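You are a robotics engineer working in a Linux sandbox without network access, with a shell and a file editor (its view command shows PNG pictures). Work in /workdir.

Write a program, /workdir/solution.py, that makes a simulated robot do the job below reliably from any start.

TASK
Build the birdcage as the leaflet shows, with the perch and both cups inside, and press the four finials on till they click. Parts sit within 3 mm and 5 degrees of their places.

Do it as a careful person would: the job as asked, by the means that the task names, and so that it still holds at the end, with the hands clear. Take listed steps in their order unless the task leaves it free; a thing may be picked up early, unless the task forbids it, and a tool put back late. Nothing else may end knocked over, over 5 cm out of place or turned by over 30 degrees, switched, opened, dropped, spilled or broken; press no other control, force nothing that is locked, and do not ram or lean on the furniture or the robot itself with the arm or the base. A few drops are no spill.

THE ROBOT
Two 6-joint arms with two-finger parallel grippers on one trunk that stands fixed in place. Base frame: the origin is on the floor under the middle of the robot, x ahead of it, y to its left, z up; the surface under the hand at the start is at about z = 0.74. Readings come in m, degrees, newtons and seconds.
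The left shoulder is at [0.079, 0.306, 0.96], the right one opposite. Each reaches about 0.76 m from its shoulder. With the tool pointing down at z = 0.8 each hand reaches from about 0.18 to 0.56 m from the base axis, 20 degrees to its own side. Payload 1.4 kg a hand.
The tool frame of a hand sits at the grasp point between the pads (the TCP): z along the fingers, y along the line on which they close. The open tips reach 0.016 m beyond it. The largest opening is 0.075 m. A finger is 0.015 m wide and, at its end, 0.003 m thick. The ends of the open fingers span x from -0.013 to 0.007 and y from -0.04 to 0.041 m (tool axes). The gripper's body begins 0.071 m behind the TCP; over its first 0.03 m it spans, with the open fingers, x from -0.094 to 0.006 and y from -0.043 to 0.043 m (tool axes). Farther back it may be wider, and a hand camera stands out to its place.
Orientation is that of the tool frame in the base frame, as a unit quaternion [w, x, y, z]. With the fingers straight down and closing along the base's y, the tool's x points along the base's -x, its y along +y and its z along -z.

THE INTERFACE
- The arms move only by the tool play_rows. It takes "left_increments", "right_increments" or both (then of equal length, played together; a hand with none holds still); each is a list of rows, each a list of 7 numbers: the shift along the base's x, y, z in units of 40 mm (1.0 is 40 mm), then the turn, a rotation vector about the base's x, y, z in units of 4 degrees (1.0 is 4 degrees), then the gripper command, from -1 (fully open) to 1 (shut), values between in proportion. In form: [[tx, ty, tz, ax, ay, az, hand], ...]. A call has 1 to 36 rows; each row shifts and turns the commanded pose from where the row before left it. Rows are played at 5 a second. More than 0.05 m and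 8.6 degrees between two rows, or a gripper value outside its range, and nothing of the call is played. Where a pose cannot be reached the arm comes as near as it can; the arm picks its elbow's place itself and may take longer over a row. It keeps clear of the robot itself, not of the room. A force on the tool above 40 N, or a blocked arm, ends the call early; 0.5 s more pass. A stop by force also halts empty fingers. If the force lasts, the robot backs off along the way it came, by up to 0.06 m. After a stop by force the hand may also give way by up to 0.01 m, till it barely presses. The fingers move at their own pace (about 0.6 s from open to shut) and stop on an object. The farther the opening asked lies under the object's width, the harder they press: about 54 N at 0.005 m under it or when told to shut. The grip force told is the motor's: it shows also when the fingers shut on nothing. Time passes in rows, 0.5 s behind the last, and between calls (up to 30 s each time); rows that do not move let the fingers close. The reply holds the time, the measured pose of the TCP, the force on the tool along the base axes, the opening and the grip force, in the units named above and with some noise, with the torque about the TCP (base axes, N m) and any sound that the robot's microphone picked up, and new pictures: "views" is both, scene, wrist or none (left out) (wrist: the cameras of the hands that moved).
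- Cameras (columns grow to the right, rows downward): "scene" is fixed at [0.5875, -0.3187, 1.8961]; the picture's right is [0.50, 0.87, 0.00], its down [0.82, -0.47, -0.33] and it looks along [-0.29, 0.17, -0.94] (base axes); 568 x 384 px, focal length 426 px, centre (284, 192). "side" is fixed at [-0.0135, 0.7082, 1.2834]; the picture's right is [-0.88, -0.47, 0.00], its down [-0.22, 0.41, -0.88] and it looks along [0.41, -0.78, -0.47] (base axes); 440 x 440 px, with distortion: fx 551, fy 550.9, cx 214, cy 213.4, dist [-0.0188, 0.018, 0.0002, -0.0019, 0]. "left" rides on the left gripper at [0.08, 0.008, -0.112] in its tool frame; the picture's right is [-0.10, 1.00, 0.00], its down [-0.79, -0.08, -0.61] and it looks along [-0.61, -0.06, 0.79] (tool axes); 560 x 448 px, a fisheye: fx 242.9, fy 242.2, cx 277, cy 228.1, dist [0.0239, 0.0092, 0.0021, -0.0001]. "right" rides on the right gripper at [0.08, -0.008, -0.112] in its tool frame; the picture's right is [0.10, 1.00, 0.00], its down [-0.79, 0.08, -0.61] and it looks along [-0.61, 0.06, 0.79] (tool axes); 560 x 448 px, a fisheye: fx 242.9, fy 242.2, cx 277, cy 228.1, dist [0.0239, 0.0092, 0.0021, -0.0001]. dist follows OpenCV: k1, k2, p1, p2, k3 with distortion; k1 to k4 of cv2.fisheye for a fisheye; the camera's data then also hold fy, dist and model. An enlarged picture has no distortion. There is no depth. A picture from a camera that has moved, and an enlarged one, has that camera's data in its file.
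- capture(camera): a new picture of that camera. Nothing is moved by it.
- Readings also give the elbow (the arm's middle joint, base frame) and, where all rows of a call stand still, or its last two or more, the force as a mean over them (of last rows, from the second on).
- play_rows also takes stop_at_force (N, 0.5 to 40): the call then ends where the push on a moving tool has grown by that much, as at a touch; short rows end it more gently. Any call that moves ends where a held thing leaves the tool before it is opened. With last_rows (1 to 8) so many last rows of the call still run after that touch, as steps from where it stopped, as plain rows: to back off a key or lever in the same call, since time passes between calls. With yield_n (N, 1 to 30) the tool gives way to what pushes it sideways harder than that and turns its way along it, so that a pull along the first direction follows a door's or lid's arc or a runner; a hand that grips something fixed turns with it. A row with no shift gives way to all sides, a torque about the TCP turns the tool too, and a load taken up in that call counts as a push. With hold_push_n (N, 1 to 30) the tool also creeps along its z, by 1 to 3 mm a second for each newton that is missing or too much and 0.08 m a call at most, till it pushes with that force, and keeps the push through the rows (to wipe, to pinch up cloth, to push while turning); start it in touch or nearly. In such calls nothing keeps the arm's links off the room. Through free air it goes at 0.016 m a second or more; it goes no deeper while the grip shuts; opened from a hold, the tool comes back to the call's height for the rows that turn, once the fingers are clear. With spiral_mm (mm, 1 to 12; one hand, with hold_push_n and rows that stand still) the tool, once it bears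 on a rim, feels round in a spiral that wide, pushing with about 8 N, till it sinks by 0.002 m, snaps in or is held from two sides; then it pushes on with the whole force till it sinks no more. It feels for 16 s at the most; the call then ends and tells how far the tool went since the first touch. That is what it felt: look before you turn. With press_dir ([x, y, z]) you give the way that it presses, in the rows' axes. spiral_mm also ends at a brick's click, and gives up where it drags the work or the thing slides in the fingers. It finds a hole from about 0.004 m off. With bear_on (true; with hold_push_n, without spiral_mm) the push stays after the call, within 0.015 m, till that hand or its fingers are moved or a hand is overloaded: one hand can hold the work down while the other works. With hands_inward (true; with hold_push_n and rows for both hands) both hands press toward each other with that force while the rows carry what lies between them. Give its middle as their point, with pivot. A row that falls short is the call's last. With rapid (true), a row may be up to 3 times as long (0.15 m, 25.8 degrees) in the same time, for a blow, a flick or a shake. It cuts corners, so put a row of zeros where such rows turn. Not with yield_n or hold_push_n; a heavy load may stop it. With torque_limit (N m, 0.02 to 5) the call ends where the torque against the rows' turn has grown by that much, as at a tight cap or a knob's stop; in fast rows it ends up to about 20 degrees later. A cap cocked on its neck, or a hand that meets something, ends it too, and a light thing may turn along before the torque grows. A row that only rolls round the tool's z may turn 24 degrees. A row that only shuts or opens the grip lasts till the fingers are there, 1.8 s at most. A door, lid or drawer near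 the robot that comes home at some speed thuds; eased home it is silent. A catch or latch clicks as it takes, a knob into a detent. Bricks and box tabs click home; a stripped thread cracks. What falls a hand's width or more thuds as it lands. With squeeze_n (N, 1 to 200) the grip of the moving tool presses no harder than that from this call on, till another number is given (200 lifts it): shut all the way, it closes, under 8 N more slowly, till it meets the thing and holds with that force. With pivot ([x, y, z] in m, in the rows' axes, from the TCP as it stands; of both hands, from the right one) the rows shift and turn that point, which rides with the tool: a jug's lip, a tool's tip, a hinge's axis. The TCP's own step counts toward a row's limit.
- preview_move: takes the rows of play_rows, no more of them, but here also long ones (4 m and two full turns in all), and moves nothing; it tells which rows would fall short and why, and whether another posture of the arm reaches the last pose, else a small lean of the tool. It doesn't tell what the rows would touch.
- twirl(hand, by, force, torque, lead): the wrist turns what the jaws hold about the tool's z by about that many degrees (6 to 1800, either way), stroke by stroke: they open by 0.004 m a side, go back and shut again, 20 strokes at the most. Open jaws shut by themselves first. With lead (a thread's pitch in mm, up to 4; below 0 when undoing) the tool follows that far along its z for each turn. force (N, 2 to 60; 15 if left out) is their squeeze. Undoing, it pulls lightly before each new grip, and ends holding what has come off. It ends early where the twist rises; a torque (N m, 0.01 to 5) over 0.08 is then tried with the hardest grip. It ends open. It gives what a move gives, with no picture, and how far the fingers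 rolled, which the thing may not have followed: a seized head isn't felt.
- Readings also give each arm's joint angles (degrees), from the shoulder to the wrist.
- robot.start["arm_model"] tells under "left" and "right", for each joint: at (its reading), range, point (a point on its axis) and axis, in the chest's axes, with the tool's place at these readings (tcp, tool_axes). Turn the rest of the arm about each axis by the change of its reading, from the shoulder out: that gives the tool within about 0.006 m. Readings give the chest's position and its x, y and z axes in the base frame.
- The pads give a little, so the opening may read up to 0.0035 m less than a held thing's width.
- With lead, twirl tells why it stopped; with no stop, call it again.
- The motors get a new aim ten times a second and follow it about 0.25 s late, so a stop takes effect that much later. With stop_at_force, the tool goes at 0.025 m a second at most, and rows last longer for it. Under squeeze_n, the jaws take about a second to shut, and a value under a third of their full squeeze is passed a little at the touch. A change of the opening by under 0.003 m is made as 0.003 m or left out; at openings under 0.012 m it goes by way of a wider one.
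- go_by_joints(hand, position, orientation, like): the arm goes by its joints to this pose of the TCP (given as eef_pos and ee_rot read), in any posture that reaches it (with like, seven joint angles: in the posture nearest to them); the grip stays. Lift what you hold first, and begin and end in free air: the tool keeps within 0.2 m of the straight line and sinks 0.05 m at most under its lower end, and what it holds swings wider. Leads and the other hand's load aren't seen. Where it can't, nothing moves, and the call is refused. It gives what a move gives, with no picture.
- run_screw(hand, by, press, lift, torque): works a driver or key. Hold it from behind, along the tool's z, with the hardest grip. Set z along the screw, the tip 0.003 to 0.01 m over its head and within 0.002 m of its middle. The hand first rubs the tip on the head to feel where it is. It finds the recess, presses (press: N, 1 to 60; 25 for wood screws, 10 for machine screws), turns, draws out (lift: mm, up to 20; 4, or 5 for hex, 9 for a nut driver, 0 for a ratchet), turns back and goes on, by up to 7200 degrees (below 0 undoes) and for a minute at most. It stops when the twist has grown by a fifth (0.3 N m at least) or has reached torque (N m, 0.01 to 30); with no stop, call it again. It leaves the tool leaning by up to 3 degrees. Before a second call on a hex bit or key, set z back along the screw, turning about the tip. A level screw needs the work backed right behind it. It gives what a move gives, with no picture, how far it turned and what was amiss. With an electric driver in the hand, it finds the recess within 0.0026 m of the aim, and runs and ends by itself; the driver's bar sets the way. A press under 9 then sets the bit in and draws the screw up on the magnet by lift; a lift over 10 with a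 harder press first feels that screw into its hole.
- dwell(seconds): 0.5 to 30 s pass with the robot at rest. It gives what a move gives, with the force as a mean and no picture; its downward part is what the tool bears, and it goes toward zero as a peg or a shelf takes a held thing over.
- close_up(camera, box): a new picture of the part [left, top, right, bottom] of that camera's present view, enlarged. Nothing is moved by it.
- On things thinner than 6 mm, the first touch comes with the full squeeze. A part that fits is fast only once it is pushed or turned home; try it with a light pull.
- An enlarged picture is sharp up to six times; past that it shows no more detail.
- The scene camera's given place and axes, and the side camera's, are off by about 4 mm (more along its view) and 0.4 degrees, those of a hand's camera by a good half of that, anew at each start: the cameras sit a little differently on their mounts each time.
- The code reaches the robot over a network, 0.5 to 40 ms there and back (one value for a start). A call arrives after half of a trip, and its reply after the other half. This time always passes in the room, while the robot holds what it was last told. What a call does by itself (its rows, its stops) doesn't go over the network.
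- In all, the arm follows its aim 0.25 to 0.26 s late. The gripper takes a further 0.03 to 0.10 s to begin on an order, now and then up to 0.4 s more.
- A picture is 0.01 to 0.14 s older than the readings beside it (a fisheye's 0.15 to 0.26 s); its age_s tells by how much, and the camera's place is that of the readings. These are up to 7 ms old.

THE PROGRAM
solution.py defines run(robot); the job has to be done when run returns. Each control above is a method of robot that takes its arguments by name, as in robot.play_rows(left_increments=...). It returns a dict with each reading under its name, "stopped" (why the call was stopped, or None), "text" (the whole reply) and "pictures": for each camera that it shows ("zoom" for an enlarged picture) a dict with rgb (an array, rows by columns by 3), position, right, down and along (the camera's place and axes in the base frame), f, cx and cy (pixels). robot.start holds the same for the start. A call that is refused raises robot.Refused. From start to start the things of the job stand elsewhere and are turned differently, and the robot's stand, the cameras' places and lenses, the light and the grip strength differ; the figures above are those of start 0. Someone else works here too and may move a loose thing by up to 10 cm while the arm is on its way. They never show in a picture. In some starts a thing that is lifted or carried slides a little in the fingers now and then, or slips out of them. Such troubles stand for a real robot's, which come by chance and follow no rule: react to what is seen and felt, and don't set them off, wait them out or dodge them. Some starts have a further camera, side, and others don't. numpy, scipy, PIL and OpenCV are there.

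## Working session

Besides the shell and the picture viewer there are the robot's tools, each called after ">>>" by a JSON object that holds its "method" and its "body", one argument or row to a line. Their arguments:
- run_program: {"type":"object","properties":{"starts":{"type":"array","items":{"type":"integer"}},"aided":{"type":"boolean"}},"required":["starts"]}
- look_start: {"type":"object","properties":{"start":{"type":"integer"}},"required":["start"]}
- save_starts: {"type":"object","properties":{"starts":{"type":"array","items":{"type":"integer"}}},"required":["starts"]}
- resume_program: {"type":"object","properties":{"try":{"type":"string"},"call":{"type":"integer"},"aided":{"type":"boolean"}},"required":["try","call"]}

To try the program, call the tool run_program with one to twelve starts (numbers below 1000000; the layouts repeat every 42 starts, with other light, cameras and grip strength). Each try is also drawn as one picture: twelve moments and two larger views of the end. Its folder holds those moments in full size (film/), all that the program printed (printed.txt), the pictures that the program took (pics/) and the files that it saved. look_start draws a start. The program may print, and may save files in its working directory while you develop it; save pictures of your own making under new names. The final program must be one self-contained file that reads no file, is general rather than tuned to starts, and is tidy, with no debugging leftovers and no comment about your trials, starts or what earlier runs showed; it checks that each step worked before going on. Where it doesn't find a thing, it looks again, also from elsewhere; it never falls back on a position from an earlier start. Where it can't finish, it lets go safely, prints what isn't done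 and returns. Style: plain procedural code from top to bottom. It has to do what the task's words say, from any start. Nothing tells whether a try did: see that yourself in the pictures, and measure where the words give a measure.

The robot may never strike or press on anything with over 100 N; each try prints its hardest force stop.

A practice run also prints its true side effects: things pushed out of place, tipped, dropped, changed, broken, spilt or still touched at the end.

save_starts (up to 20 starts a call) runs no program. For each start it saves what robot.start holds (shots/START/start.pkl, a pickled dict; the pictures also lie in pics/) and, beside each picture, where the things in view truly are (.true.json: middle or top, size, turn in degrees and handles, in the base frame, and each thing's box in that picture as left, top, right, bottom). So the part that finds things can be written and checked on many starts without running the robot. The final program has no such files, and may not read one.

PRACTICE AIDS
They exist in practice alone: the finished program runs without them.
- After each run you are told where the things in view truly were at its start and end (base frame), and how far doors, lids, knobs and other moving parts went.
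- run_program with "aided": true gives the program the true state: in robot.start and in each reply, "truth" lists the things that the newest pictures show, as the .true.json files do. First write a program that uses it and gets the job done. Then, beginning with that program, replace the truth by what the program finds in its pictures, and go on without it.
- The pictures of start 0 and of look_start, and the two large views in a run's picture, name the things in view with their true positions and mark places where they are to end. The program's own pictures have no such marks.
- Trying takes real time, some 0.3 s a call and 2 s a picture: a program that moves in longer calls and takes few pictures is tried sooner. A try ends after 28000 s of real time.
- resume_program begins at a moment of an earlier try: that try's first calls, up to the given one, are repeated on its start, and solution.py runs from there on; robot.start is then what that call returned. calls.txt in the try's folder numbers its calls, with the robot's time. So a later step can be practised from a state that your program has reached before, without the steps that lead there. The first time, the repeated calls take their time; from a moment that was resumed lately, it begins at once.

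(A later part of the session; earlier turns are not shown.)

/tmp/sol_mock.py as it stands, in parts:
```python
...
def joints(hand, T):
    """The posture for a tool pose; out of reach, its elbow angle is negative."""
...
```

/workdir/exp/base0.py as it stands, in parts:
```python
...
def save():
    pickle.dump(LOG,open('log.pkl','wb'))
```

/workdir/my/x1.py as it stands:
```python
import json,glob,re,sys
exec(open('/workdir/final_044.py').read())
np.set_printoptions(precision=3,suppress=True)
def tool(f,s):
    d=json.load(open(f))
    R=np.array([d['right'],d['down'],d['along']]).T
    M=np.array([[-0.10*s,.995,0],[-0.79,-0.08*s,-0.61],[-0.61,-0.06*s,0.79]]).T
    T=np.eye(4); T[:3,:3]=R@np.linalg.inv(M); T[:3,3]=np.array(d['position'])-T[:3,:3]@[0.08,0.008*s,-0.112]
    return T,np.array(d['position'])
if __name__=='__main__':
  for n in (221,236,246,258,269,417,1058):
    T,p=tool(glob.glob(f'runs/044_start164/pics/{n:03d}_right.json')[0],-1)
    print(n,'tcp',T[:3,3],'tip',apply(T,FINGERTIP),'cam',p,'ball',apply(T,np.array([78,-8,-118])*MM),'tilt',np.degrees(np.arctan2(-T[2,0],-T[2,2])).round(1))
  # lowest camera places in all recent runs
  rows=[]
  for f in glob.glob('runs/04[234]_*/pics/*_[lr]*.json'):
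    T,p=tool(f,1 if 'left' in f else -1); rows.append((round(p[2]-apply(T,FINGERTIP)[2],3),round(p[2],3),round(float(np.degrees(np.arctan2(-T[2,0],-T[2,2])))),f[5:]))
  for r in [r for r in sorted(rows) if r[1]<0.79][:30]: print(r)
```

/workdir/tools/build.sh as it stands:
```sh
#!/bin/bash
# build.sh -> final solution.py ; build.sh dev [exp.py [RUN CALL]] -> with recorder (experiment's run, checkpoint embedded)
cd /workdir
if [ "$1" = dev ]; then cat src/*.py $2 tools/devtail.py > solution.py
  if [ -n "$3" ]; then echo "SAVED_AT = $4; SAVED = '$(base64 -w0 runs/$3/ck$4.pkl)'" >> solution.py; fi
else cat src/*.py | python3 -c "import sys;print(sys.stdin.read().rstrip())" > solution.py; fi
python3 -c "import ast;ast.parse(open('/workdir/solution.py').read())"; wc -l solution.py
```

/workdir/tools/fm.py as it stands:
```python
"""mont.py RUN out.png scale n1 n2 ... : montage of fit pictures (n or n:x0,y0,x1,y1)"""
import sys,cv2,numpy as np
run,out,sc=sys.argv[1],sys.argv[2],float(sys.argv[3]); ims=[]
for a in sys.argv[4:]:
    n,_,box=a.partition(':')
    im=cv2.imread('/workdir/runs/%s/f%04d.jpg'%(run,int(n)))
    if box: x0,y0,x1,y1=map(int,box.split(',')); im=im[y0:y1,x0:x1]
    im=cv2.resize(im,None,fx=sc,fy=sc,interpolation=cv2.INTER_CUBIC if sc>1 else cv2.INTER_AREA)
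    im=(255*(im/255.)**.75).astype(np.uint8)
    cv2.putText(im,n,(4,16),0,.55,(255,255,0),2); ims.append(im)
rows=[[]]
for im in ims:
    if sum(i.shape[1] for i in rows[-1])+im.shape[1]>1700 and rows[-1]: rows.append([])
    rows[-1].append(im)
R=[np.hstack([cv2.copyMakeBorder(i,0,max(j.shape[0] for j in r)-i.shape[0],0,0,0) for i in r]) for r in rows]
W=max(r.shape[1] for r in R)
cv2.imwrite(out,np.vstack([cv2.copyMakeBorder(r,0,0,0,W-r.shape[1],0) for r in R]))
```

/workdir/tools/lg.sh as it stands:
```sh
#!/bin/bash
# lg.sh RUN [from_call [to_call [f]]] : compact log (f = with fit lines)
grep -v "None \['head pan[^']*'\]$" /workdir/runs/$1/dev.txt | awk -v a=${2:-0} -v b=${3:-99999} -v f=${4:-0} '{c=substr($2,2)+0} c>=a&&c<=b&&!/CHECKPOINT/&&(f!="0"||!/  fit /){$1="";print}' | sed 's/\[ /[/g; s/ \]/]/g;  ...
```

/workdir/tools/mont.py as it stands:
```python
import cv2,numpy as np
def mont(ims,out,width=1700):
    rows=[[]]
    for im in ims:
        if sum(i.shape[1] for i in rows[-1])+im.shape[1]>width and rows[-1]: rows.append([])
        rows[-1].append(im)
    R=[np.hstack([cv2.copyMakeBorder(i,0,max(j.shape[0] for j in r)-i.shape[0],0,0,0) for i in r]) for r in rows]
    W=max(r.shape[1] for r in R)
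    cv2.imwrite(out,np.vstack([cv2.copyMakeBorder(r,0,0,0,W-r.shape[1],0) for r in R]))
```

View /workdir/my/ends.png

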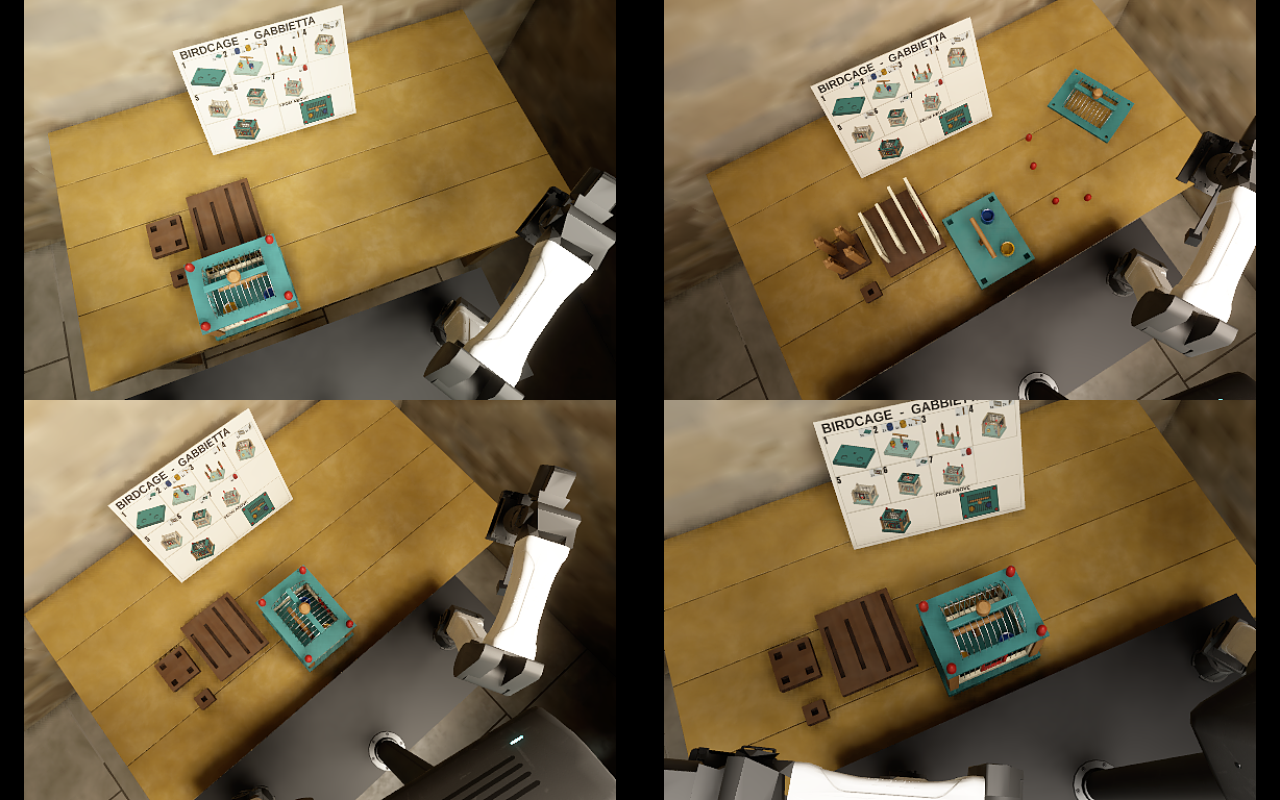

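```bash
cd /workdir && python3 - <<'EOF'
from PIL import Image
a=[Image.open(f'runs/046_start172/pics/{n}').convert('RGB').resize((840,672),Image.LANCZOS) for n in ('360_left.png','362_left.png')]
o=Image.new('RGB',(1680,672)); [o.paste(i,(840*k,0)) for k,i in enumerate(a)]; o.save('my/a.png')
EOF
cat > my/x2.py <<'EOF'
__name__='x'
exec(open('/workdir/my/x1.py').read())
for n in (316,318,360,362):
    T,p=tool(f'runs/046_start172/pics/{n:03d}_left.json',1)
    u,_,v=np.linalg.svd(T[:3,:3]); T[:3,:3]=u@v
    print(n,'tcp',T[:3,3],'cam',p,'z',T[:3,2],'x',T[:3,0],'tilt',np.degrees(np.arctan2(-T[2,0],-T[2,2])).round(1),np.degrees(joints('left',T)).round())
EOF
python3 my/x2.py; ls runs/046_start172/film; cat tools/devtail.py | head -120; cat my/g6.py | head -20
```

```text
316 tcp [0.355 0.234 0.859] cam [0.367 0.332 0.954] z [ 0.003 -0.186 -0.983] x [ 0.063  0.981 -0.185] tilt 10.7 [-15.  12. 119.  46. -10.  78.]
318 tcp [0.354 0.237 0.829] cam [0.367 0.335 0.925] z [-0.008 -0.186 -0.983] x [ 0.058  0.981 -0.186] tilt 10.7 [-15.  15. 122.  40. -10.  79.]
360 tcp [0.435 0.264 0.918] cam [0.421 0.132 0.955] z [-0.003  0.631 -0.776] x [-0.07  -0.774 -0.63 ] tilt 39.1 [ -16.   32.   80.   80.   37. -106.]
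362 tcp [0.435 0.265 0.889] cam [0.422 0.133 0.923] z [-0.007  0.644 -0.765] x [-0.072 -0.763 -0.642] tilt 40.0 [ -16.   34.   84.   75.   38. -107.]
00_0s.png
01_18s.png
02_41s.png
03_99s.png
04_126s.png
05_149s.png
06_190s.png
07_228s.png
08_272s.png
09_337s.png
10_393s.png
11_483s.png
# ---- development recorder (never part of the final program)
import pickle, time, traceback, sys as _sys, os as _os
np.set_printoptions(precision=4, suppress=True, linewidth=220)
DEV = {'log': open('dev.txt', 'w'), 'n': 0, 'clock': 0, 'calls': 0, 'reply': None, 'moves': []}
def say(*a):
    print('%6.1f #%d' % (DEV['clock'], DEV['calls']), *a, file=DEV['log'], flush=True)
def off(A, B):
    return '%s %s' % (((A[:3, 3] - B[:3, 3]) / MM).round(1), (rotation_of(A @ inv(B)) / DEG).round(1))
class Rec:
    def __init__(s, r): s.r = r; s.start = r.start; s.Refused = r.Refused
    def __getattr__(s, k):
        def f(**kw):
            r = getattr(s.r, k)(**kw); DEV['calls'] += 1
            if 'clock' in r: DEV['clock'] = r['clock']; DEV['reply'] = r
            if r.get('truth'): DEV['truth'] = r['truth']
            t = r.get('text', '')
            extra = [l for l in t.split('\n') if l and not l.startswith(('clock', 'head pan', 'left_', 'right_', 'chest', 'stops so', 'left joints', 'right joints')) and k not in ('capture', 'close_up')]
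            if 'left_force' in r: DEV['moves'].append((DEV['calls'], {h: (ARMS[h]['aim'].copy(), reading(r, h), r[h + '_force'], r[h + '_torque']) for h in ARMS}))
            if r.get('stopped') or extra: say('!!', k, r.get('stopped'), extra)
            return r
        return f
_fit = fit
def fit(cams, bodies, twists, others=(), wide=True):
    f = _fit(cams, bodies, twists, others)
    DEV['n'] += 1
    DEV.setdefault('fits', {})[DEV['n']] = ([dict({k: v for k, v in c.items() if k not in ('rgb', 'maps')}, sum=int(c['rgb'][::4, ::4].sum())) for c in cams], list(bodies), twists, list(others), wide, f)
    moved = [(p, f['move'] @ T) for p, T in bodies]
    ims = []
    for cam in cams:
        im = cam['rgb'][..., ::-1].copy()
        e = expected_edges(cam, moved, list(others) + cam.get('screens', []), np.eye(6))
        if len(e['pixels']):
            o, c = measure(cam, e, 1.5)
            for p, oo, cc in zip(e['pixels'].round().astype(int), o, c):
                im[p[1], p[0]:p[0] + 1 + (cam['model'] != 'fisheye')] = im[p[1] + (cam['model'] != 'fisheye'), p[0]:p[0] + 1 + (cam['model'] != 'fisheye')] = (0, 255, 0) if abs(oo) < .9 and cc > .4 else (255, 0, 255)
        ims.append(cv2.copyMakeBorder(im, 0, 560 - im.shape[0], 0, 0, 0) if len(cams) > 1 else im)
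    cv2.imwrite('f%04d.jpg' % DEV['n'], np.hstack(ims), [1, 93, cv2.IMWRITE_JPEG_SAMPLING_FACTOR, cv2.IMWRITE_JPEG_SAMPLING_FACTOR_444])
    kind = [k for k, v in SHAPES.items() if v is bodies[0][0]]
    say('  fit %d %s<%s %s x%d share %.2f n %d' % (DEV['n'], _sys._getframe(1).f_code.co_name, _sys._getframe(2).f_code.co_name, kind, len(cams), f['share'], f['count']), off(moved[0][1], bodies[0][1]))
    return f
def dump(name='state.pkl'):
    pickle.dump({'ARMS': ARMS, 'THINGS': THINGS}, open(name, 'wb'))
def checkpoint(label=''):
    say('CHECKPOINT', label); NOTES['label'] = label
    pickle.dump({k: globals()[k] for k in ('ARMS', 'THINGS', 'PLACED', 'NOTES', 'FALLEN', 'SPOILT', 'BEFORE') if k in globals()}, open('ck%d.pkl' % DEV['calls'], 'wb'))
def restore():
    if 'SAVED' not in globals(): return False
    import base64
    DEV['calls'] = SAVED_AT
    for k, v in pickle.loads(base64.b64decode(SAVED)).items():
        globals()[k].clear(); (globals()[k].update if isinstance(v, (dict, set)) else globals()[k].extend)(v)
    return True
def show_things():
    for n, T in THINGS.items():
        if n not in IN_RACK: say(n, T[:3, 3].round(4), round(yaw_of(T) / DEG, 1))
_run = run
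def run(robot):
    t = time.process_time()
    try: _run(Rec(robot))
    except Exception:
        say(traceback.format_exc()); print(traceback.format_exc()[-250:] if 'Trouble' not in traceback.format_exc()[-200:] else traceback.format_exc().split('\n')[-2], end=' ')
    dump(); pickle.dump(DEV['moves'], open('moves.pkl', 'wb')); pickle.dump(DEV.get('fits'), open('fits.pkl', 'wb')); say('cpu', time.process_time() - t); print('clock', DEV['clock'], 'calls', DEV['calls'], 'cpu %.0f' % (time.process_time() - t))
def _short(v):
    if isinstance(v, dict) and 'grasp' in v:
        h = v['hand']; return '%s %s %.2f %s>%s' % (v['name'], h, v['score'], (posture(h, THINGS[v['name']] @ v['grasp']) / DEG).round() if v['name'] in THINGS else '', (posture(h, v['goal'] @ v['grasp']) / DEG).round())
    if isinstance(v, np.ndarray): return (v / MM).round(2) if v.ndim == 1 else '%s/%.0f' % ((v[:3, 3] / MM).round(), yaw_of(v) / DEG)
    if isinstance(v, float): return round(v / MM, 1)
    return v
def _log(name, before=None, after=None):
    f = globals()[name]
    def g(*a, **k):
        if before: before(*a)
        r = f(*a, **k)
        if after: after(r, *a)
        return r
    globals()[name] = g
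_st = lambda h, pose, point=(0, 0, 0): (((apply(load_pose(h), point) - apply(THINGS['floor'] @ pose, point)) / MM).round(1), (rotation_of(load_pose(h) @ inv(THINGS['floor'] @ pose)) / DEG).round(1), 'F', ARMS[h]['force'])
_log('take', lambda r, p: say('TAKE', _short(p), 'to', _short(p['goal'])), lambda _, r, p: say('held', ARMS[p['hand']]['opening'], ARMS[p['hand']]['force']))
_log('pull_floor', lambda r, p: say('PULL', p['hand'], p['way'], (posture(p['hand'], THINGS['floor'] @ p['hook']) / DEG).round()))
_log('work_place', None, lambda T: say('WORK', _short(T)))
_log('miss', None, lambda m, r, h, e, pose, point, post: say('miss', _short(m), post or '', *_st(h, pose, point)))
_log('feel_length', lambda r, h, pose, point: say('TOUCH', *_st(h, pose, point)))
_log('feel_in', None, lambda m, r, h, e, pose, point, post: say('IN', *_st(h, pose, point)))
_log('let_go', lambda r, h, T: say('LETGO', ARMS[h]['load'][0], off(load_pose(h), T), ARMS[h]['force']))
_log('check_seat', None, lambda ok, r, h, n: say('SITS', n))
_log('press_till_click', None, lambda c, r, h, s: say('CLICK True', 'height %.1f' % (height_over(h, s) / MM)))
_log('add_one', lambda r, names: checkpoint((names + ['none'])[0]))
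_log('lay_floor', lambda *a: checkpoint('lay'))
_log('learn_arms', lambda r: show_things())
_log('see_rest', None, lambda T, r, h, n, T0: say('REST', n, T is not None and (off(T, T0), 'lies' if T[2, 2] < .7 else 'stands')))
_cl = see_load
def see_load(hand, *a):
    g = ARMS[hand]['gripped']; _cl(hand, *a)
    if norm((ARMS[hand]['gripped'] - g)[:3, 3]) > 3 * MM: say('SLID', ARMS[hand]['load'][0], off(load_pose(hand), true_tool(hand) @ g))
_log('watch', None, lambda ok, r, h, s: say('WATCH', ok, (aimed(other(h)) / DEG).round(), 'eye', _short((inv(THINGS['floor'] @ s) @ true_tool(other(h)) @ ARMS[other(h)]['mount'])[:3, 3]).round()))
Trouble.__init__ = lambda s, m: say('TROUBLE', m)
_wake = wake
def wake(robot):
    if restore():
        for k in SKIP[:1 if NOTES['label'] == 'lay' else 3]: globals()[k] = lambda *a: None
    else: _wake(robot)
SKIP = ('learn_arms', 'lay_floor', 'work_place'); NOTES = {}
DROPS = globals().get('DROPS', {})      # name -> row of the next carry at which the fingers are opened (practice for the recovery)
_go = go
def go(robot, hand, path, step=0.035):
    arm = ARMS[hand]
    if arm['load'] and arm['load'][0] in DROPS and step == 0.03:
        name = arm['load'][0]; rows = paced(hand, [aimed(hand), *path], step)
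        if DROPS[name] >= len(rows) and norm(load_pose(hand)[:2, 3] - arm['plan']['goal'][:2, 3]) > .03 and norm((true_tool(hand, rows[-1]) @ arm['load'][1] - arm['plan']['goal'])[:2, 3]) > .01:
            DROPS[name] -= len(rows); return _go(robot, hand, path, step)
        k = min(DROPS.pop(name), len(rows) - 1)
        rows = np.vstack([rows, [rows[-1]] * 4])[:k + 3]; out = []
        for i, T in enumerate(frames(hand, rows)[-1]):
            out.append([*(T[:3, 3] - arm['aim'][:3, 3]) / 0.04, *rotation_of(T @ inv(arm['aim'])) / (4 * DEG), 1.0 if i < k else 1 - 2 * (grip_of(name)['width'] + .008) / WIDEST]); arm['aim'] = T
        say('DROP', name, k, _short(true_tool(hand, rows[k]) @ arm['load'][1]))
        take_readings(robot.play_rows(**{hand + '_increments': np.array(out).tolist()}))
        nudge(robot, hand, shift(0.02 * Z)); play(robot, hand, [aimed(hand)] * 3)
    _go(robot, hand, path, step)
_persist = persist
def persist(*a):
exec(open('/workdir/tools/dev.py').read())
def load(run,n):
    for k,v in pickle.load(open(f'/workdir/runs/{run}/ck{n}.pkl','rb')).items():
        if k in globals(): globals()[k].clear(); (globals()[k].update if isinstance(v,(dict,set)) else globals()[k].extend)(v)
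if __name__=='__main__':
  for run,n,name in (('034_start131',690,'post 4'),('034_start9',656,'post 1')):
    load(run,n); T=THINGS[name]; print(T.round(3), apply(T,middle_of(name)), len(SPOILT))
    g=grasps_of(name,T); hand='left'
    e=ease(hand,T@g,HOVER); ok=e>-5; print(len(g),ok.sum(),e[ok].round(2))
    ro=roominess(hand,T@g[ok],HOVER,grip_of(name)['opening'],obstacles()); print(ro.round(2))
    print('table room',(room_for(hand,posture(hand,T@g[ok]),grip_of(name)['opening'],[TABLE_TOP])/MM).round(0))
    t=time.time(); p=plan_upright(name); print(p and (p['score'],p['goal'].round(2)),time.time()-t)
```

View /workdir/my/a.png

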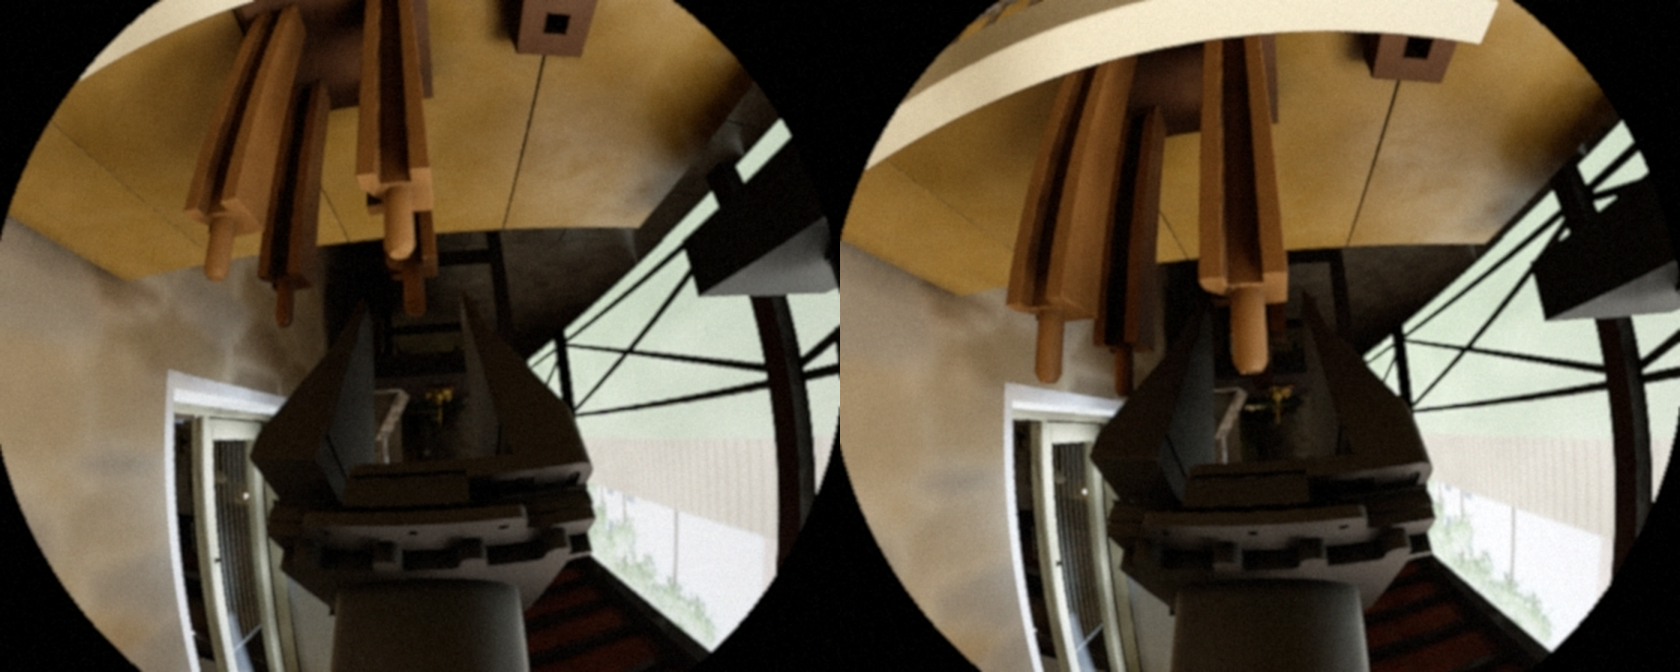

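```bash
cd /workdir && cat > exp/peek.py <<'EOF'
def run(robot):
    print(robot.start['text'][:1500])
EOF
cp exp/peek.py solution.py
```

```text
(no output)
```

>>> {"method": "resume_program", "body": {
  "try": "046_start172",
  "call": 329
}}

```text
start 172: the program ran to its end; ended at 440 s after 0 calls; force stops 0; side effects: none; picture: runs/047_start172/film.png
truly, at the start (base frame, m): cage floor middle [0.423, -0.155, 0.752], turned 10.0 degrees; grooved post middle [0.437, 0.271, 0.829], turned -90.0 degrees; grooved post middle [0.493, 0.271, 0.829], turned -90.0 degrees; grooved post middle [0.437, 0.219, 0.829], turned -90.0 degrees; grooved post middle [0.493, 0.219, 0.829], turned -90.0 degrees; perch middle [0.35, 0.235, 0.787], turned -90.0 degrees; seed cup middle [0.218, -0.148, 0.756], turned 140.0 degrees; water cup middle [0.582, -0.21, 0.756], turned -164.0 degrees; short panel middle [0.455, 0.159, 0.81], turned 0.0 degrees; short panel middle [0.455, 0.113, 0.81], turned 0.0 degrees; long plain panel middle [0.455, 0.067, 0.81], turned 0.0 degrees; door panel middle [0.455, 0.021, 0.81], turned 0.0 degrees; cage roof middle [0.515, -0.573, 0.78], turned 24.0 degrees; finial middle [0.434, -0.303, 0.749], turned 12.0 degrees; finial middle [0.318, -0.401, 0.749], turned 169.0 degrees; finial middle [0.297, -0.314, 0.749], turned 77.0 degrees
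truly, at the end (base frame, m): cage floor middle [0.318, -0.097, 0.752], turned 0.0 degrees; grooved post middle [0.437, 0.271, 0.829], turned -90.0 degrees; grooved post middle [0.493, 0.271, 0.829], turned -90.0 degrees; grooved post middle [0.437, 0.219, 0.829], turned -90.0 degrees; grooved post middle [0.493, 0.219, 0.829], turned -90.0 degrees; perch middle [0.318, -0.078, 0.789], turned 0.0 degrees; seed cup middle [0.268, -0.124, 0.772], turned -117.0 degrees; water cup middle [0.369, -0.125, 0.772], turned -74.0 degrees; short panel middle [0.455, 0.159, 0.81], turned 0.0 degrees; short panel middle [0.455, 0.113, 0.81], turned 0.0 degrees; long plain panel middle [0.455, 0.067, 0.81], turned 0.0 degrees; door panel middle [0.455, 0.021, 0.81], turned 0.0 degrees; cage roof middle [0.515, -0.573, 0.78], turned 24.0 degrees; finial middle [0.436, -0.319, 0.752], turned -121.0 degrees; finial middle [0.282, -0.398, 0.752], turned -106.0 degrees; finial middle [0.318, -0.316, 0.752], turned -122.0 degrees
clock: 439.7
left_eef_pos: [0.4324, 0.2712, 0.87]
left_ee_rot: [-0.202, 0.694, -0.632, -0.28]
left_force: [-2.2, 0.9, -0.4]
left_torque: [0.0, 0.02, -0.06]
left_opening: 0.038
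left_gripper_force: 0.0
left_joint angles: [14.4, 39.7, 0.0, 79.9, 81.1, 125.5, 116.5]
left_elbow: [0.2429, 0.253, 1.1631]
right_eef_pos: [0.1615, -0.4744, 1.0611]
right_ee_rot: [0.225, 0.48, 0.838, -0.13]
right_force: [0.1, -0.1, -0.4]
right_torque: [-0.01, 0.01, 0.0]
right_opening: 0.0561
right_gripper_force: 0.0
right_joint angles: [-59.7, -29.9, 0.0, 109.8, 70.0, 90.1, -0.2]
right_elbow: [0.0041, -0.204, 1.1891]
left joints allow a turn about the tool's z of: [240.0, 0.0]
chest position: [-0.0001, -0.0, 0.96]
chest axes: [[1.0, 0.0, 0.0], [0.0, 1.0, 0.0], [0.0, 0.0, 1.0]]
```

```bash
cd /workdir && tools/build.sh dev
```

```text
2499 solution.py
```

>>> {"method": "run_program", "body": {
  "starts": [172,214,224]
}}

```text
start 172: the program ran to its end; ended at 1351 s after 985 calls; force stops 0; side effects: none; picture: runs/048_start172/film.png
truly, at the start (base frame, m): cage floor middle [0.423, -0.155, 0.752], turned 10.0 degrees; grooved post middle [0.437, 0.271, 0.829], turned -90.0 degrees; grooved post middle [0.493, 0.271, 0.829], turned -90.0 degrees; grooved post middle [0.437, 0.219, 0.829], turned -90.0 degrees; grooved post middle [0.493, 0.219, 0.829], turned -90.0 degrees; perch middle [0.35, 0.235, 0.787], turned -90.0 degrees; seed cup middle [0.218, -0.148, 0.756], turned 140.0 degrees; water cup middle [0.582, -0.21, 0.756], turned -164.0 degrees; short panel middle [0.455, 0.159, 0.81], turned 0.0 degrees; short panel middle [0.455, 0.113, 0.81], turned 0.0 degrees; long plain panel middle [0.455, 0.067, 0.81], turned 0.0 degrees; door panel middle [0.455, 0.021, 0.81], turned 0.0 degrees; cage roof middle [0.515, -0.573, 0.78], turned 24.0 degrees; finial middle [0.434, -0.303, 0.749], turned 12.0 degrees; finial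 middle [0.318, -0.401, 0.749], turned 169.0 degrees; finial middle [0.297, -0.314, 0.749], turned 77.0 degrees
truly, at the end (base frame, m): cage floor middle [0.318, -0.098, 0.752], turned 0.0 degrees; grooved post middle [0.408, -0.163, 0.831], turned 90.0 degrees; grooved post middle [0.409, -0.033, 0.831], turned 180.0 degrees; grooved post middle [0.228, -0.163, 0.831], turned 0.0 degrees; grooved post middle [0.228, -0.033, 0.831], turned -90.0 degrees; perch middle [0.318, -0.08, 0.789], turned 0.0 degrees; seed cup middle [0.268, -0.125, 0.772], turned 138.0 degrees; water cup middle [0.368, -0.125, 0.772], turned 170.0 degrees; short panel middle [0.228, -0.097, 0.828], turned -90.0 degrees; short panel middle [0.409, -0.098, 0.828], turned 90.0 degrees; long plain panel middle [0.319, -0.033, 0.828], turned 0.0 degrees; door panel middle [0.319, -0.163, 0.828], turned 0.0 degrees; cage roof middle [0.318, -0.097, 0.935], turned 180.0 degrees; finial middle [0.228, -0.163, 0.915], turned -29.0 degrees; finial middle [0.409, -0.033, 0.915], turned 89.0 degrees; finial middle [0.228, -0.033, 0.915], turned 2.0 degrees
clock 1351.3 calls 985 cpu 346

start 214: the program ran to its end; ended at 891 s after 702 calls; force stops 0; side effects: none; picture: runs/048_start214/film.png
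truly, at the start (base frame, m): cage floor middle [0.423, -0.155, 0.752], turned 10.0 degrees; grooved post middle [0.437, 0.271, 0.829], turned -90.0 degrees; grooved post middle [0.493, 0.271, 0.829], turned -90.0 degrees; grooved post middle [0.437, 0.219, 0.829], turned -90.0 degrees; grooved post middle [0.493, 0.219, 0.829], turned -90.0 degrees; perch middle [0.35, 0.235, 0.787], turned -90.0 degrees; seed cup middle [0.218, -0.148, 0.756], turned 140.0 degrees; water cup middle [0.582, -0.21, 0.756], turned -164.0 degrees; short panel middle [0.455, 0.159, 0.81], turned 0.0 degrees; short panel middle [0.455, 0.113, 0.81], turned 0.0 degrees; long plain panel middle [0.455, 0.067, 0.81], turned 0.0 degrees; door panel middle [0.455, 0.021, 0.81], turned 0.0 degrees; cage roof middle [0.515, -0.573, 0.78], turned 24.0 degrees; finial middle [0.434, -0.303, 0.749], turned 12.0 degrees; finial middle [0.318, -0.401, 0.749], turned 169.0 degrees; finial middle [0.297, -0.314, 0.749], turned 77.0 degrees
truly, at the end (base frame, m): cage floor middle [0.326, -0.112, 0.752], turned 0.0 degrees; grooved post middle [0.417, -0.176, 0.831], turned 90.0 degrees; grooved post middle [0.493, 0.271, 0.829], turned -90.0 degrees; grooved post middle [0.429, 0.219, 0.83], turned -90.0 degrees; grooved post middle [0.457, 0.22, 0.843], turned -90.0 degrees; perch middle [0.327, -0.094, 0.789], turned 0.0 degrees; seed cup middle [0.277, -0.141, 0.772], turned 139.0 degrees; water cup middle [0.377, -0.14, 0.772], turned -164.0 degrees; short panel middle [0.455, 0.159, 0.81], turned 0.0 degrees; short panel middle [0.455, 0.113, 0.81], turned 0.0 degrees; long plain panel middle [0.455, 0.067, 0.81], turned 0.0 degrees; door panel middle [0.455, 0.021, 0.81], turned 0.0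 degrees; cage roof middle [0.515, -0.573, 0.78], turned 24.0 degrees; finial middle [0.404, -0.331, 0.752], turned -118.0 degrees; finial middle [0.363, -0.452, 0.752], turned -104.0 degrees; finial middle [0.324, -0.332, 0.752], turned -121.0 degrees
Given up: the post 3 is not where it was. Not fitted: post 1, post 3, post 4, long panel, short panel 1, short panel 2, door panel, roof, finial 1, finial 2, finial 3, finial 4
clock 890.9 calls 702 cpu 206

start 224: the program ran to its end; ended at 1432 s after 1032 calls; force stops 0; side effects: none; picture: runs/048_start224/film.png
truly, at the start (base frame, m): cage floor middle [0.438, -0.126, 0.752], turned -88.0 degrees; grooved post middle [0.437, 0.271, 0.829], turned -90.0 degrees; grooved post middle [0.493, 0.271, 0.829], turned -90.0 degrees; grooved post middle [0.437, 0.219, 0.829], turned -90.0 degrees; grooved post middle [0.493, 0.219, 0.829], turned -90.0 degrees; perch middle [0.35, 0.235, 0.787], turned -90.0 degrees; seed cup middle [0.561, -0.066, 0.756], turned 155.0 degrees; water cup middle [0.511, -0.358, 0.756], turned -50.0 degrees; short panel middle [0.455, 0.159, 0.81], turned 0.0 degrees; short panel middle [0.455, 0.113, 0.81], turned 0.0 degrees; long plain panel middle [0.455, 0.067, 0.81], turned 0.0 degrees; door panel middle [0.455, 0.021, 0.81], turned 0.0 degrees; cage roof middle [0.418, -0.582, 0.78], turned -51.0 degrees; finial middle [0.457, -0.298, 0.749], turned -84.0 degrees; finial middle [0.301, -0.142, 0.749], turned -83.0 degrees; finial middle [0.339, -0.275, 0.749], turned 25.0 degrees
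truly, at the end (base frame, m): cage floor middle [0.323, -0.097, 0.752], turned -179.0 degrees; grooved post middle [0.414, -0.16, 0.831], turned 91.0 degrees; grooved post middle [0.232, -0.033, 0.831], turned -89.0 degrees; grooved post middle [0.234, -0.163, 0.831], turned 1.0 degrees; grooved post middle [0.412, -0.03, 0.831], turned -179.0 degrees; perch middle [0.323, -0.115, 0.789], turned 1.0 degrees; seed cup middle [0.372, -0.067, 0.772], turned 140.0 degrees; water cup middle [0.273, -0.07, 0.772], turned -10.0 degrees; short panel middle [0.233, -0.097, 0.828], turned -89.0 degrees; short panel middle [0.413, -0.095, 0.828], turned 91.0 degrees; long plain panel middle [0.324, -0.162, 0.828], turned 1.0 degrees; door panel middle [0.322, -0.032, 0.828], turned 1.0 degrees; cage roof middle [0.323, -0.096, 0.935], turned 1.0 degrees; finial middle [0.414, -0.16, 0.915], turned -178.0 degrees; finial middle [0.233, -0.163, 0.915], turned 30.0 degrees; finial middle [0.232, -0.033, 0.915], turned -73.0 degrees
clock 1431.7 calls 1032 cpu 341
```

```bash
cd /workdir; for s in 172 214 224; do echo == $s; tools/lg.sh 048_start$s | grep -E "WORK|TAKE (post|perch|.* panel|roof)|TROUBLE|SLID" | head -30; done
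```

```text
== 172
#28 WORK [320 -100 740]/0
#245 TROUBLE the water cup is not where it was
#291 TAKE perch left 4.00 [-15 18 124 35 -10 78]>[-55 49 71 53 8 -51] to [319 -84 764]/-180
#331 TAKE post 2 left 2.47 [-16 35 87 70 37 -106]>[-48 53 57 38 -26 38] to [408 -167 764]/90
#375 TAKE post 3 left 3.99 [-11 36 82 47 2 -7]>[-63 24 99 50 13 -58] to [229 -37 764]/-90
#415 TAKE post 4 left 3.30 [-7 41 73 69 20 -93]>[-45 44 68 54 14 -40] to [408 -37 764]/-180
#459 TAKE post 1 left 3.07 [-0 29 98 54 -15 -86]>[-79 49 63 65 14 105] to [228 -168 764]/0
#501 TAKE long panel right 3.60 [48 47 68 39 -24 43]>[54 12 118 27 -27 49] to [319 -38 764]/0
#559 TAKE short panel 1 right 3.08 [53 52 63 33 -34 45]>[18 21 108 32 43 -63] to [410 -103 764]/90
#591 SLID short panel 1 [.5 -5 .4] [-1.3 -.2 0]
#629 TAKE short panel 2 left 3.77 [-23 23 109 21 11 -16]>[-64 23 103 26 -13 26] to [230 -102 764]/-90
#684 TAKE door panel right 3.81 [43 43 75 39 -18 40]>[33 -5 136 23 -15 31] to [321 -167 764]/-0
#739 TAKE roof right 3.82 [-27 53 66 41 -24 52]>[32 -3 112 46 20 -37] to [321 -102 894]/180
== 214
#28 WORK [320 -100 740]/0
#287 TAKE perch left 3.99 [-12 17 125 35 -15 81]>[-57 50 70 51 12 -52] to [321 -83 764]/-180
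#329 TAKE post 2 left .90 [-16 35 88 70 38 -106]>[-48 59 46 43 -26 38] to [411 -165 764]/90
#376 TAKE post 3 left 3.20 [-11 31 90 39 3 -6]>[-42 48 60 58 -16 49] to [411 -35 764]/-180
#453 TROUBLE the post 3 does not go in
#457 SLID post 3 [1.1 12.3 -.5] [5.8 -.5 .1]
#476 SLID post 3 [-.6 -7.3 .5] [-3.7 .3 -.4]
#524 TROUBLE the post 3 does not go in
#594 TROUBLE the post 3 does not go in
#646 TROUBLE the post 3 is not where it was
#655 TAKE post 3 left 3.57 [-8 40 75 62 -21 85]>[-61 21 104 36 -10 31] to [232 -35 764]/-90
#665 TROUBLE the post 3 is not where it was
#674 TAKE post 3 left 3.31 [-11 36 82 47 3 -7]>[-64 28 94 52 13 -59] to [232 -35 764]/-90
#684 TROUBLE the post 3 is not where it was
#693 TAKE post 3 left 2.86 [-13 44 68 73 19 -100]>[-46 48 61 57 14 -40] to [412 -35 764]/180
#701 TROUBLE the post 3 is not where it was
#701 TROUBLE the post 3 is not where it was
== 224
#32 WORK [320 -100 740]/180
#243 TROUBLE the water cup slipped out of the fingers
#293 TAKE perch left 3.96 [-9 18 124 37 -21 82]>[-58 53 65 54 16 -56] to [323 -114 764]/-179
#343 TAKE post 2 left 1.97 [-15 37 84 73 38 -108]>[-47 56 53 41 -27 36] to [414 -160 764]/91
#440 TAKE post 3 left 2.91 [-11 30 94 34 4 -9]>[-39 44 69 53 -20 49] to [414 -32 764]/-180
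#486 TAKE post 4 left 3.99 [-4 36 81 50 0 -2]>[-62 25 98 52 12 -60] to [234 -32 764]/-90
#529 TAKE post 1 left 2.87 [-0 31 94 58 -15 -89]>[-77 49 62 67 13 104] to [235 -163 764]/1
#537 TROUBLE the left arm finds no free way
#566 TAKE long panel right 3.70 [48 48 66 41 -25 43]>[34 -7 140 18 -18 28] to [324 -162 764]/1
#621 TAKE short panel 1 right 2.92 [54 52 66 28 -39 43]>[17 23 109 31 47 -66] to [413 -96 764]/91
#681 TAKE short panel 2 left 3.72 [-22 21 113 16 12 -17]>[-62 21 107 22 -16 24] to [233 -99 764]/-89
#740 TAKE door panel right 3.62 [43 41 80 33 -23 39]>[52 14 117 27 -26 46] to [324 -32 764]/1
#793 TAKE roof right 3.96 [-38 39 92 31 6 -16]>[38 3 104 53 -2 7] to [325 -97 894]/-179
```

```bash
cd /workdir && W=130 tools/lg.sh 048_start214 376 420 f | head -50; echo ...; W=130 tools/lg.sh 048_start214 420 480 | head -20
```

```text
#376 TAKE post 3 left 3.20 [-11 31 90 39 3 -6]>[-42 48 60 58 -16 49] to [411 -35 764]/-180
#380 fit 212 locate<glance ['post'] x1 share .68 n 1651 [1 -.4 -.5] [-0 0 .2]
#382 fit 213 locate<glance ['post'] x1 share .80 n 105 [.4 -.2 .1] [0 0 -.9]
#384 SHUT .0192 [-.1 -.4 1.7]
#385 held .0192 [-.4 0 -1.9]
#385 PATH post 3 .048 3 .8s rows 36
#389 fit 214 locate<see_cage ['floor'] x1 share .73 n 658 [.4 1.3 0] [.1 0 .1]
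#389 fit 215 seen<see_load ['post'] x1 share .78 n 180 [.1 -.2 .3] [.1 -.1 0]
#399 TOUCH [7.1 .7 -1.4] [-.2 -.2 .2] F [1 -.6 10.2]
#400 fit 216 locate<see_cage ['floor'] x1 share .63 n 599 [-.9 .4 -1.1] [.1 -0 0]
#402 fit 217 locate<see_cage ['floor'] x2 share .63 n 595 [-.3 -.2 -.1] [0 0 -0]
#402 fit 218 seen<see_load ['post'] x2 share .52 n 277 [-.3 -5.2 .5] [-2.6 -0 -.4]
#402 fit 219 seen<<genexpr> ['post'] x2 share .51 n 274 [-1.2 -9.4 1.1] [-4.5 .4 -.8]
#402 fit 220 seen<<genexpr> ['post'] x2 share .54 n 273 [-1 -9.3 1.3] [-4.6 .2 -.7]
#402 miss [7.9 -5.39 0] [7.9 -5.4 .3] [-2.8 -.2 -.2] F [1 -.6 10.2]
#406 fit 221 locate<see_cage ['floor'] x2 share .64 n 663 [-.4 -.4 .2] [0 0 -.2]
#406 fit 222 seen<see_load ['post'] x2 share .57 n 276 [-.6 -1.8 .2] [-.7 .4 -.4]
#406 fit 223 seen<<genexpr> ['post'] x2 share .58 n 276 [-.8 -1.9 .1] [-.7 .5 -.9]
#406 fit 224 seen<<genexpr> ['post'] x2 share .58 n 276 [-.8 -1.9 .1] [-.7 .5 -.9]
#406 miss [.64 -1.9 -0] [.6 -1.9 -0] [-.8 .3 -0] F [1.4 .6 8.5]
#410 fit 225 locate<see_cage ['floor'] x2 share .65 n 667 [-.4 -.2 .1] [0 0 -.1]
#410 fit 226 seen<see_load ['post'] x2 share .57 n 277 [-.2 -.7 .1] [-.2 .1 -.3]
#410 fit 227 seen<<genexpr> ['post'] x2 share .58 n 277 [-.3 -.7 .1] [-.2 .2 -.5]
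#410 fit 228 seen<<genexpr> ['post'] x2 share .58 n 277 [-.3 -.7 .1] [-.2 .2 -.5]
#410 miss [.12 -1.39 -0] [.1 -1.4 -.1] [-.6 .1 -.2] F [3.7 -3.1 8.4]
#415 fit 229 locate<see_cage ['floor'] x2 share .63 n 647 [-.3 .2 -.3] [0 -0 .1]
#415 fit 230 seen<see_load ['post'] x2 share .53 n 277 [-.4 -2.5 .5] [-1.2 .2 -.2]
#415 fit 231 seen<<genexpr> ['post'] x2 share .53 n 277 [-.5 -2.4 .6] [-1.3 .2 -.3]
#415 fit 232 seen<<genexpr> ['post'] x2 share .54 n 277 [-.4 -2.4 .6] [-1.3 .2 -.3]
#415 miss [-1.25 -2.42 -0] [-1.2 -2.4 -.6] [-1.4 .3 -.4] F [-3.6 3.4 9.6]
#418 fit 233 locate<see_cage ['floor'] x2 share .62 n 678 [0 -.2 -0] [-0 -0 -.1]
#418 fit 234 seen<see_load ['post'] x2 share .59 n 279 [.6 5.1 -0] [2.2 -.2 -.3]
#418 fit 235 seen<<genexpr> ['post'] x2 share .59 n 279 [.6 5 -.1] [2.3 -.2 -.4]
#418 fit 236 seen<<genexpr> ['post'] x2 share .59 n 279 [.6 5.1 -.1] [2.3 -.2 -.4]
#418 miss [.95 4.51 -0] [.9 4.5 -.3] [2.3 -.2 -.3] F [2.2 -1.3 7.9]
...
#422 miss [-2.37 -3.58 -0] [-2.4 -3.6 -.2] [-2 .3 -.4] F [2.3 -2.7 7.4]
#426 miss [2.31 5.55 -0] [2.3 5.5 -.5] [3.3 -.2 -.2] F [3.1 -2.9 9]
#430 miss [-1.77 -2.91 -0] [-1.8 -2.9 -.6] [-2 .6 -.4] F [2.6 -3.4 8.4]
#434 miss [.62 -.04 -0] [.6 -0 -.7] [.4 -.1 -.2] F [3.7 -3.3 8]
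#438 miss [1.35 1.23 -0] [1.3 1.2 -.6] [1.4 -.3 -.2] F [2.5 -2.1 7.2]
#443 miss [-1.94 -3.19 -0] [-1.9 -3.2 -1] [-1.8 .2 -.4] F [-.8 .5 12.7]
#447 miss [.98 -1.76 -0] [1 -1.8 -.7] [-.4 0 0] F [2 -2.2 8.9]
#451 miss [-1.91 -3.8 -0] [-1.9 -3.8 -.6] [-2 .4 -.3] F [2.4 -3.5 7.2]
#453 TROUBLE the post 3 does not go in
#455 PATH post 3 .048 1 .0s rows 3
#457 SLID post 3 [1.1 12.3 -.5] [5.8 -.5 .1]
#468 TOUCH [-5.9 2.2 -2.7] [.3 -.1 .1] F [1.3 -2 14.4]
#471 miss [-5.46 1.76 -0] [-5.5 1.8 -0] [-.3 -.1 .1] F [1.3 -2 14.4]
#476 SLID post 3 [-.6 -7.3 .5] [-3.7 .3 -.4]
#476 miss [-1.27 -8.61 -0] [-1.3 -8.6 -1.6] [-3.9 -0 -.3] F [2.7 -1.4 9.2]
#480 miss [.35 -.28 -0] [.3 -.3 -.2] [0 -.2 -.2] F [2.8 -2.4 8]
```

```bash
cd /workdir && python3 tools/fm.py 048_start214 my/a.png 0.75 215 218 222 230 234
```

```text
(no output)
```

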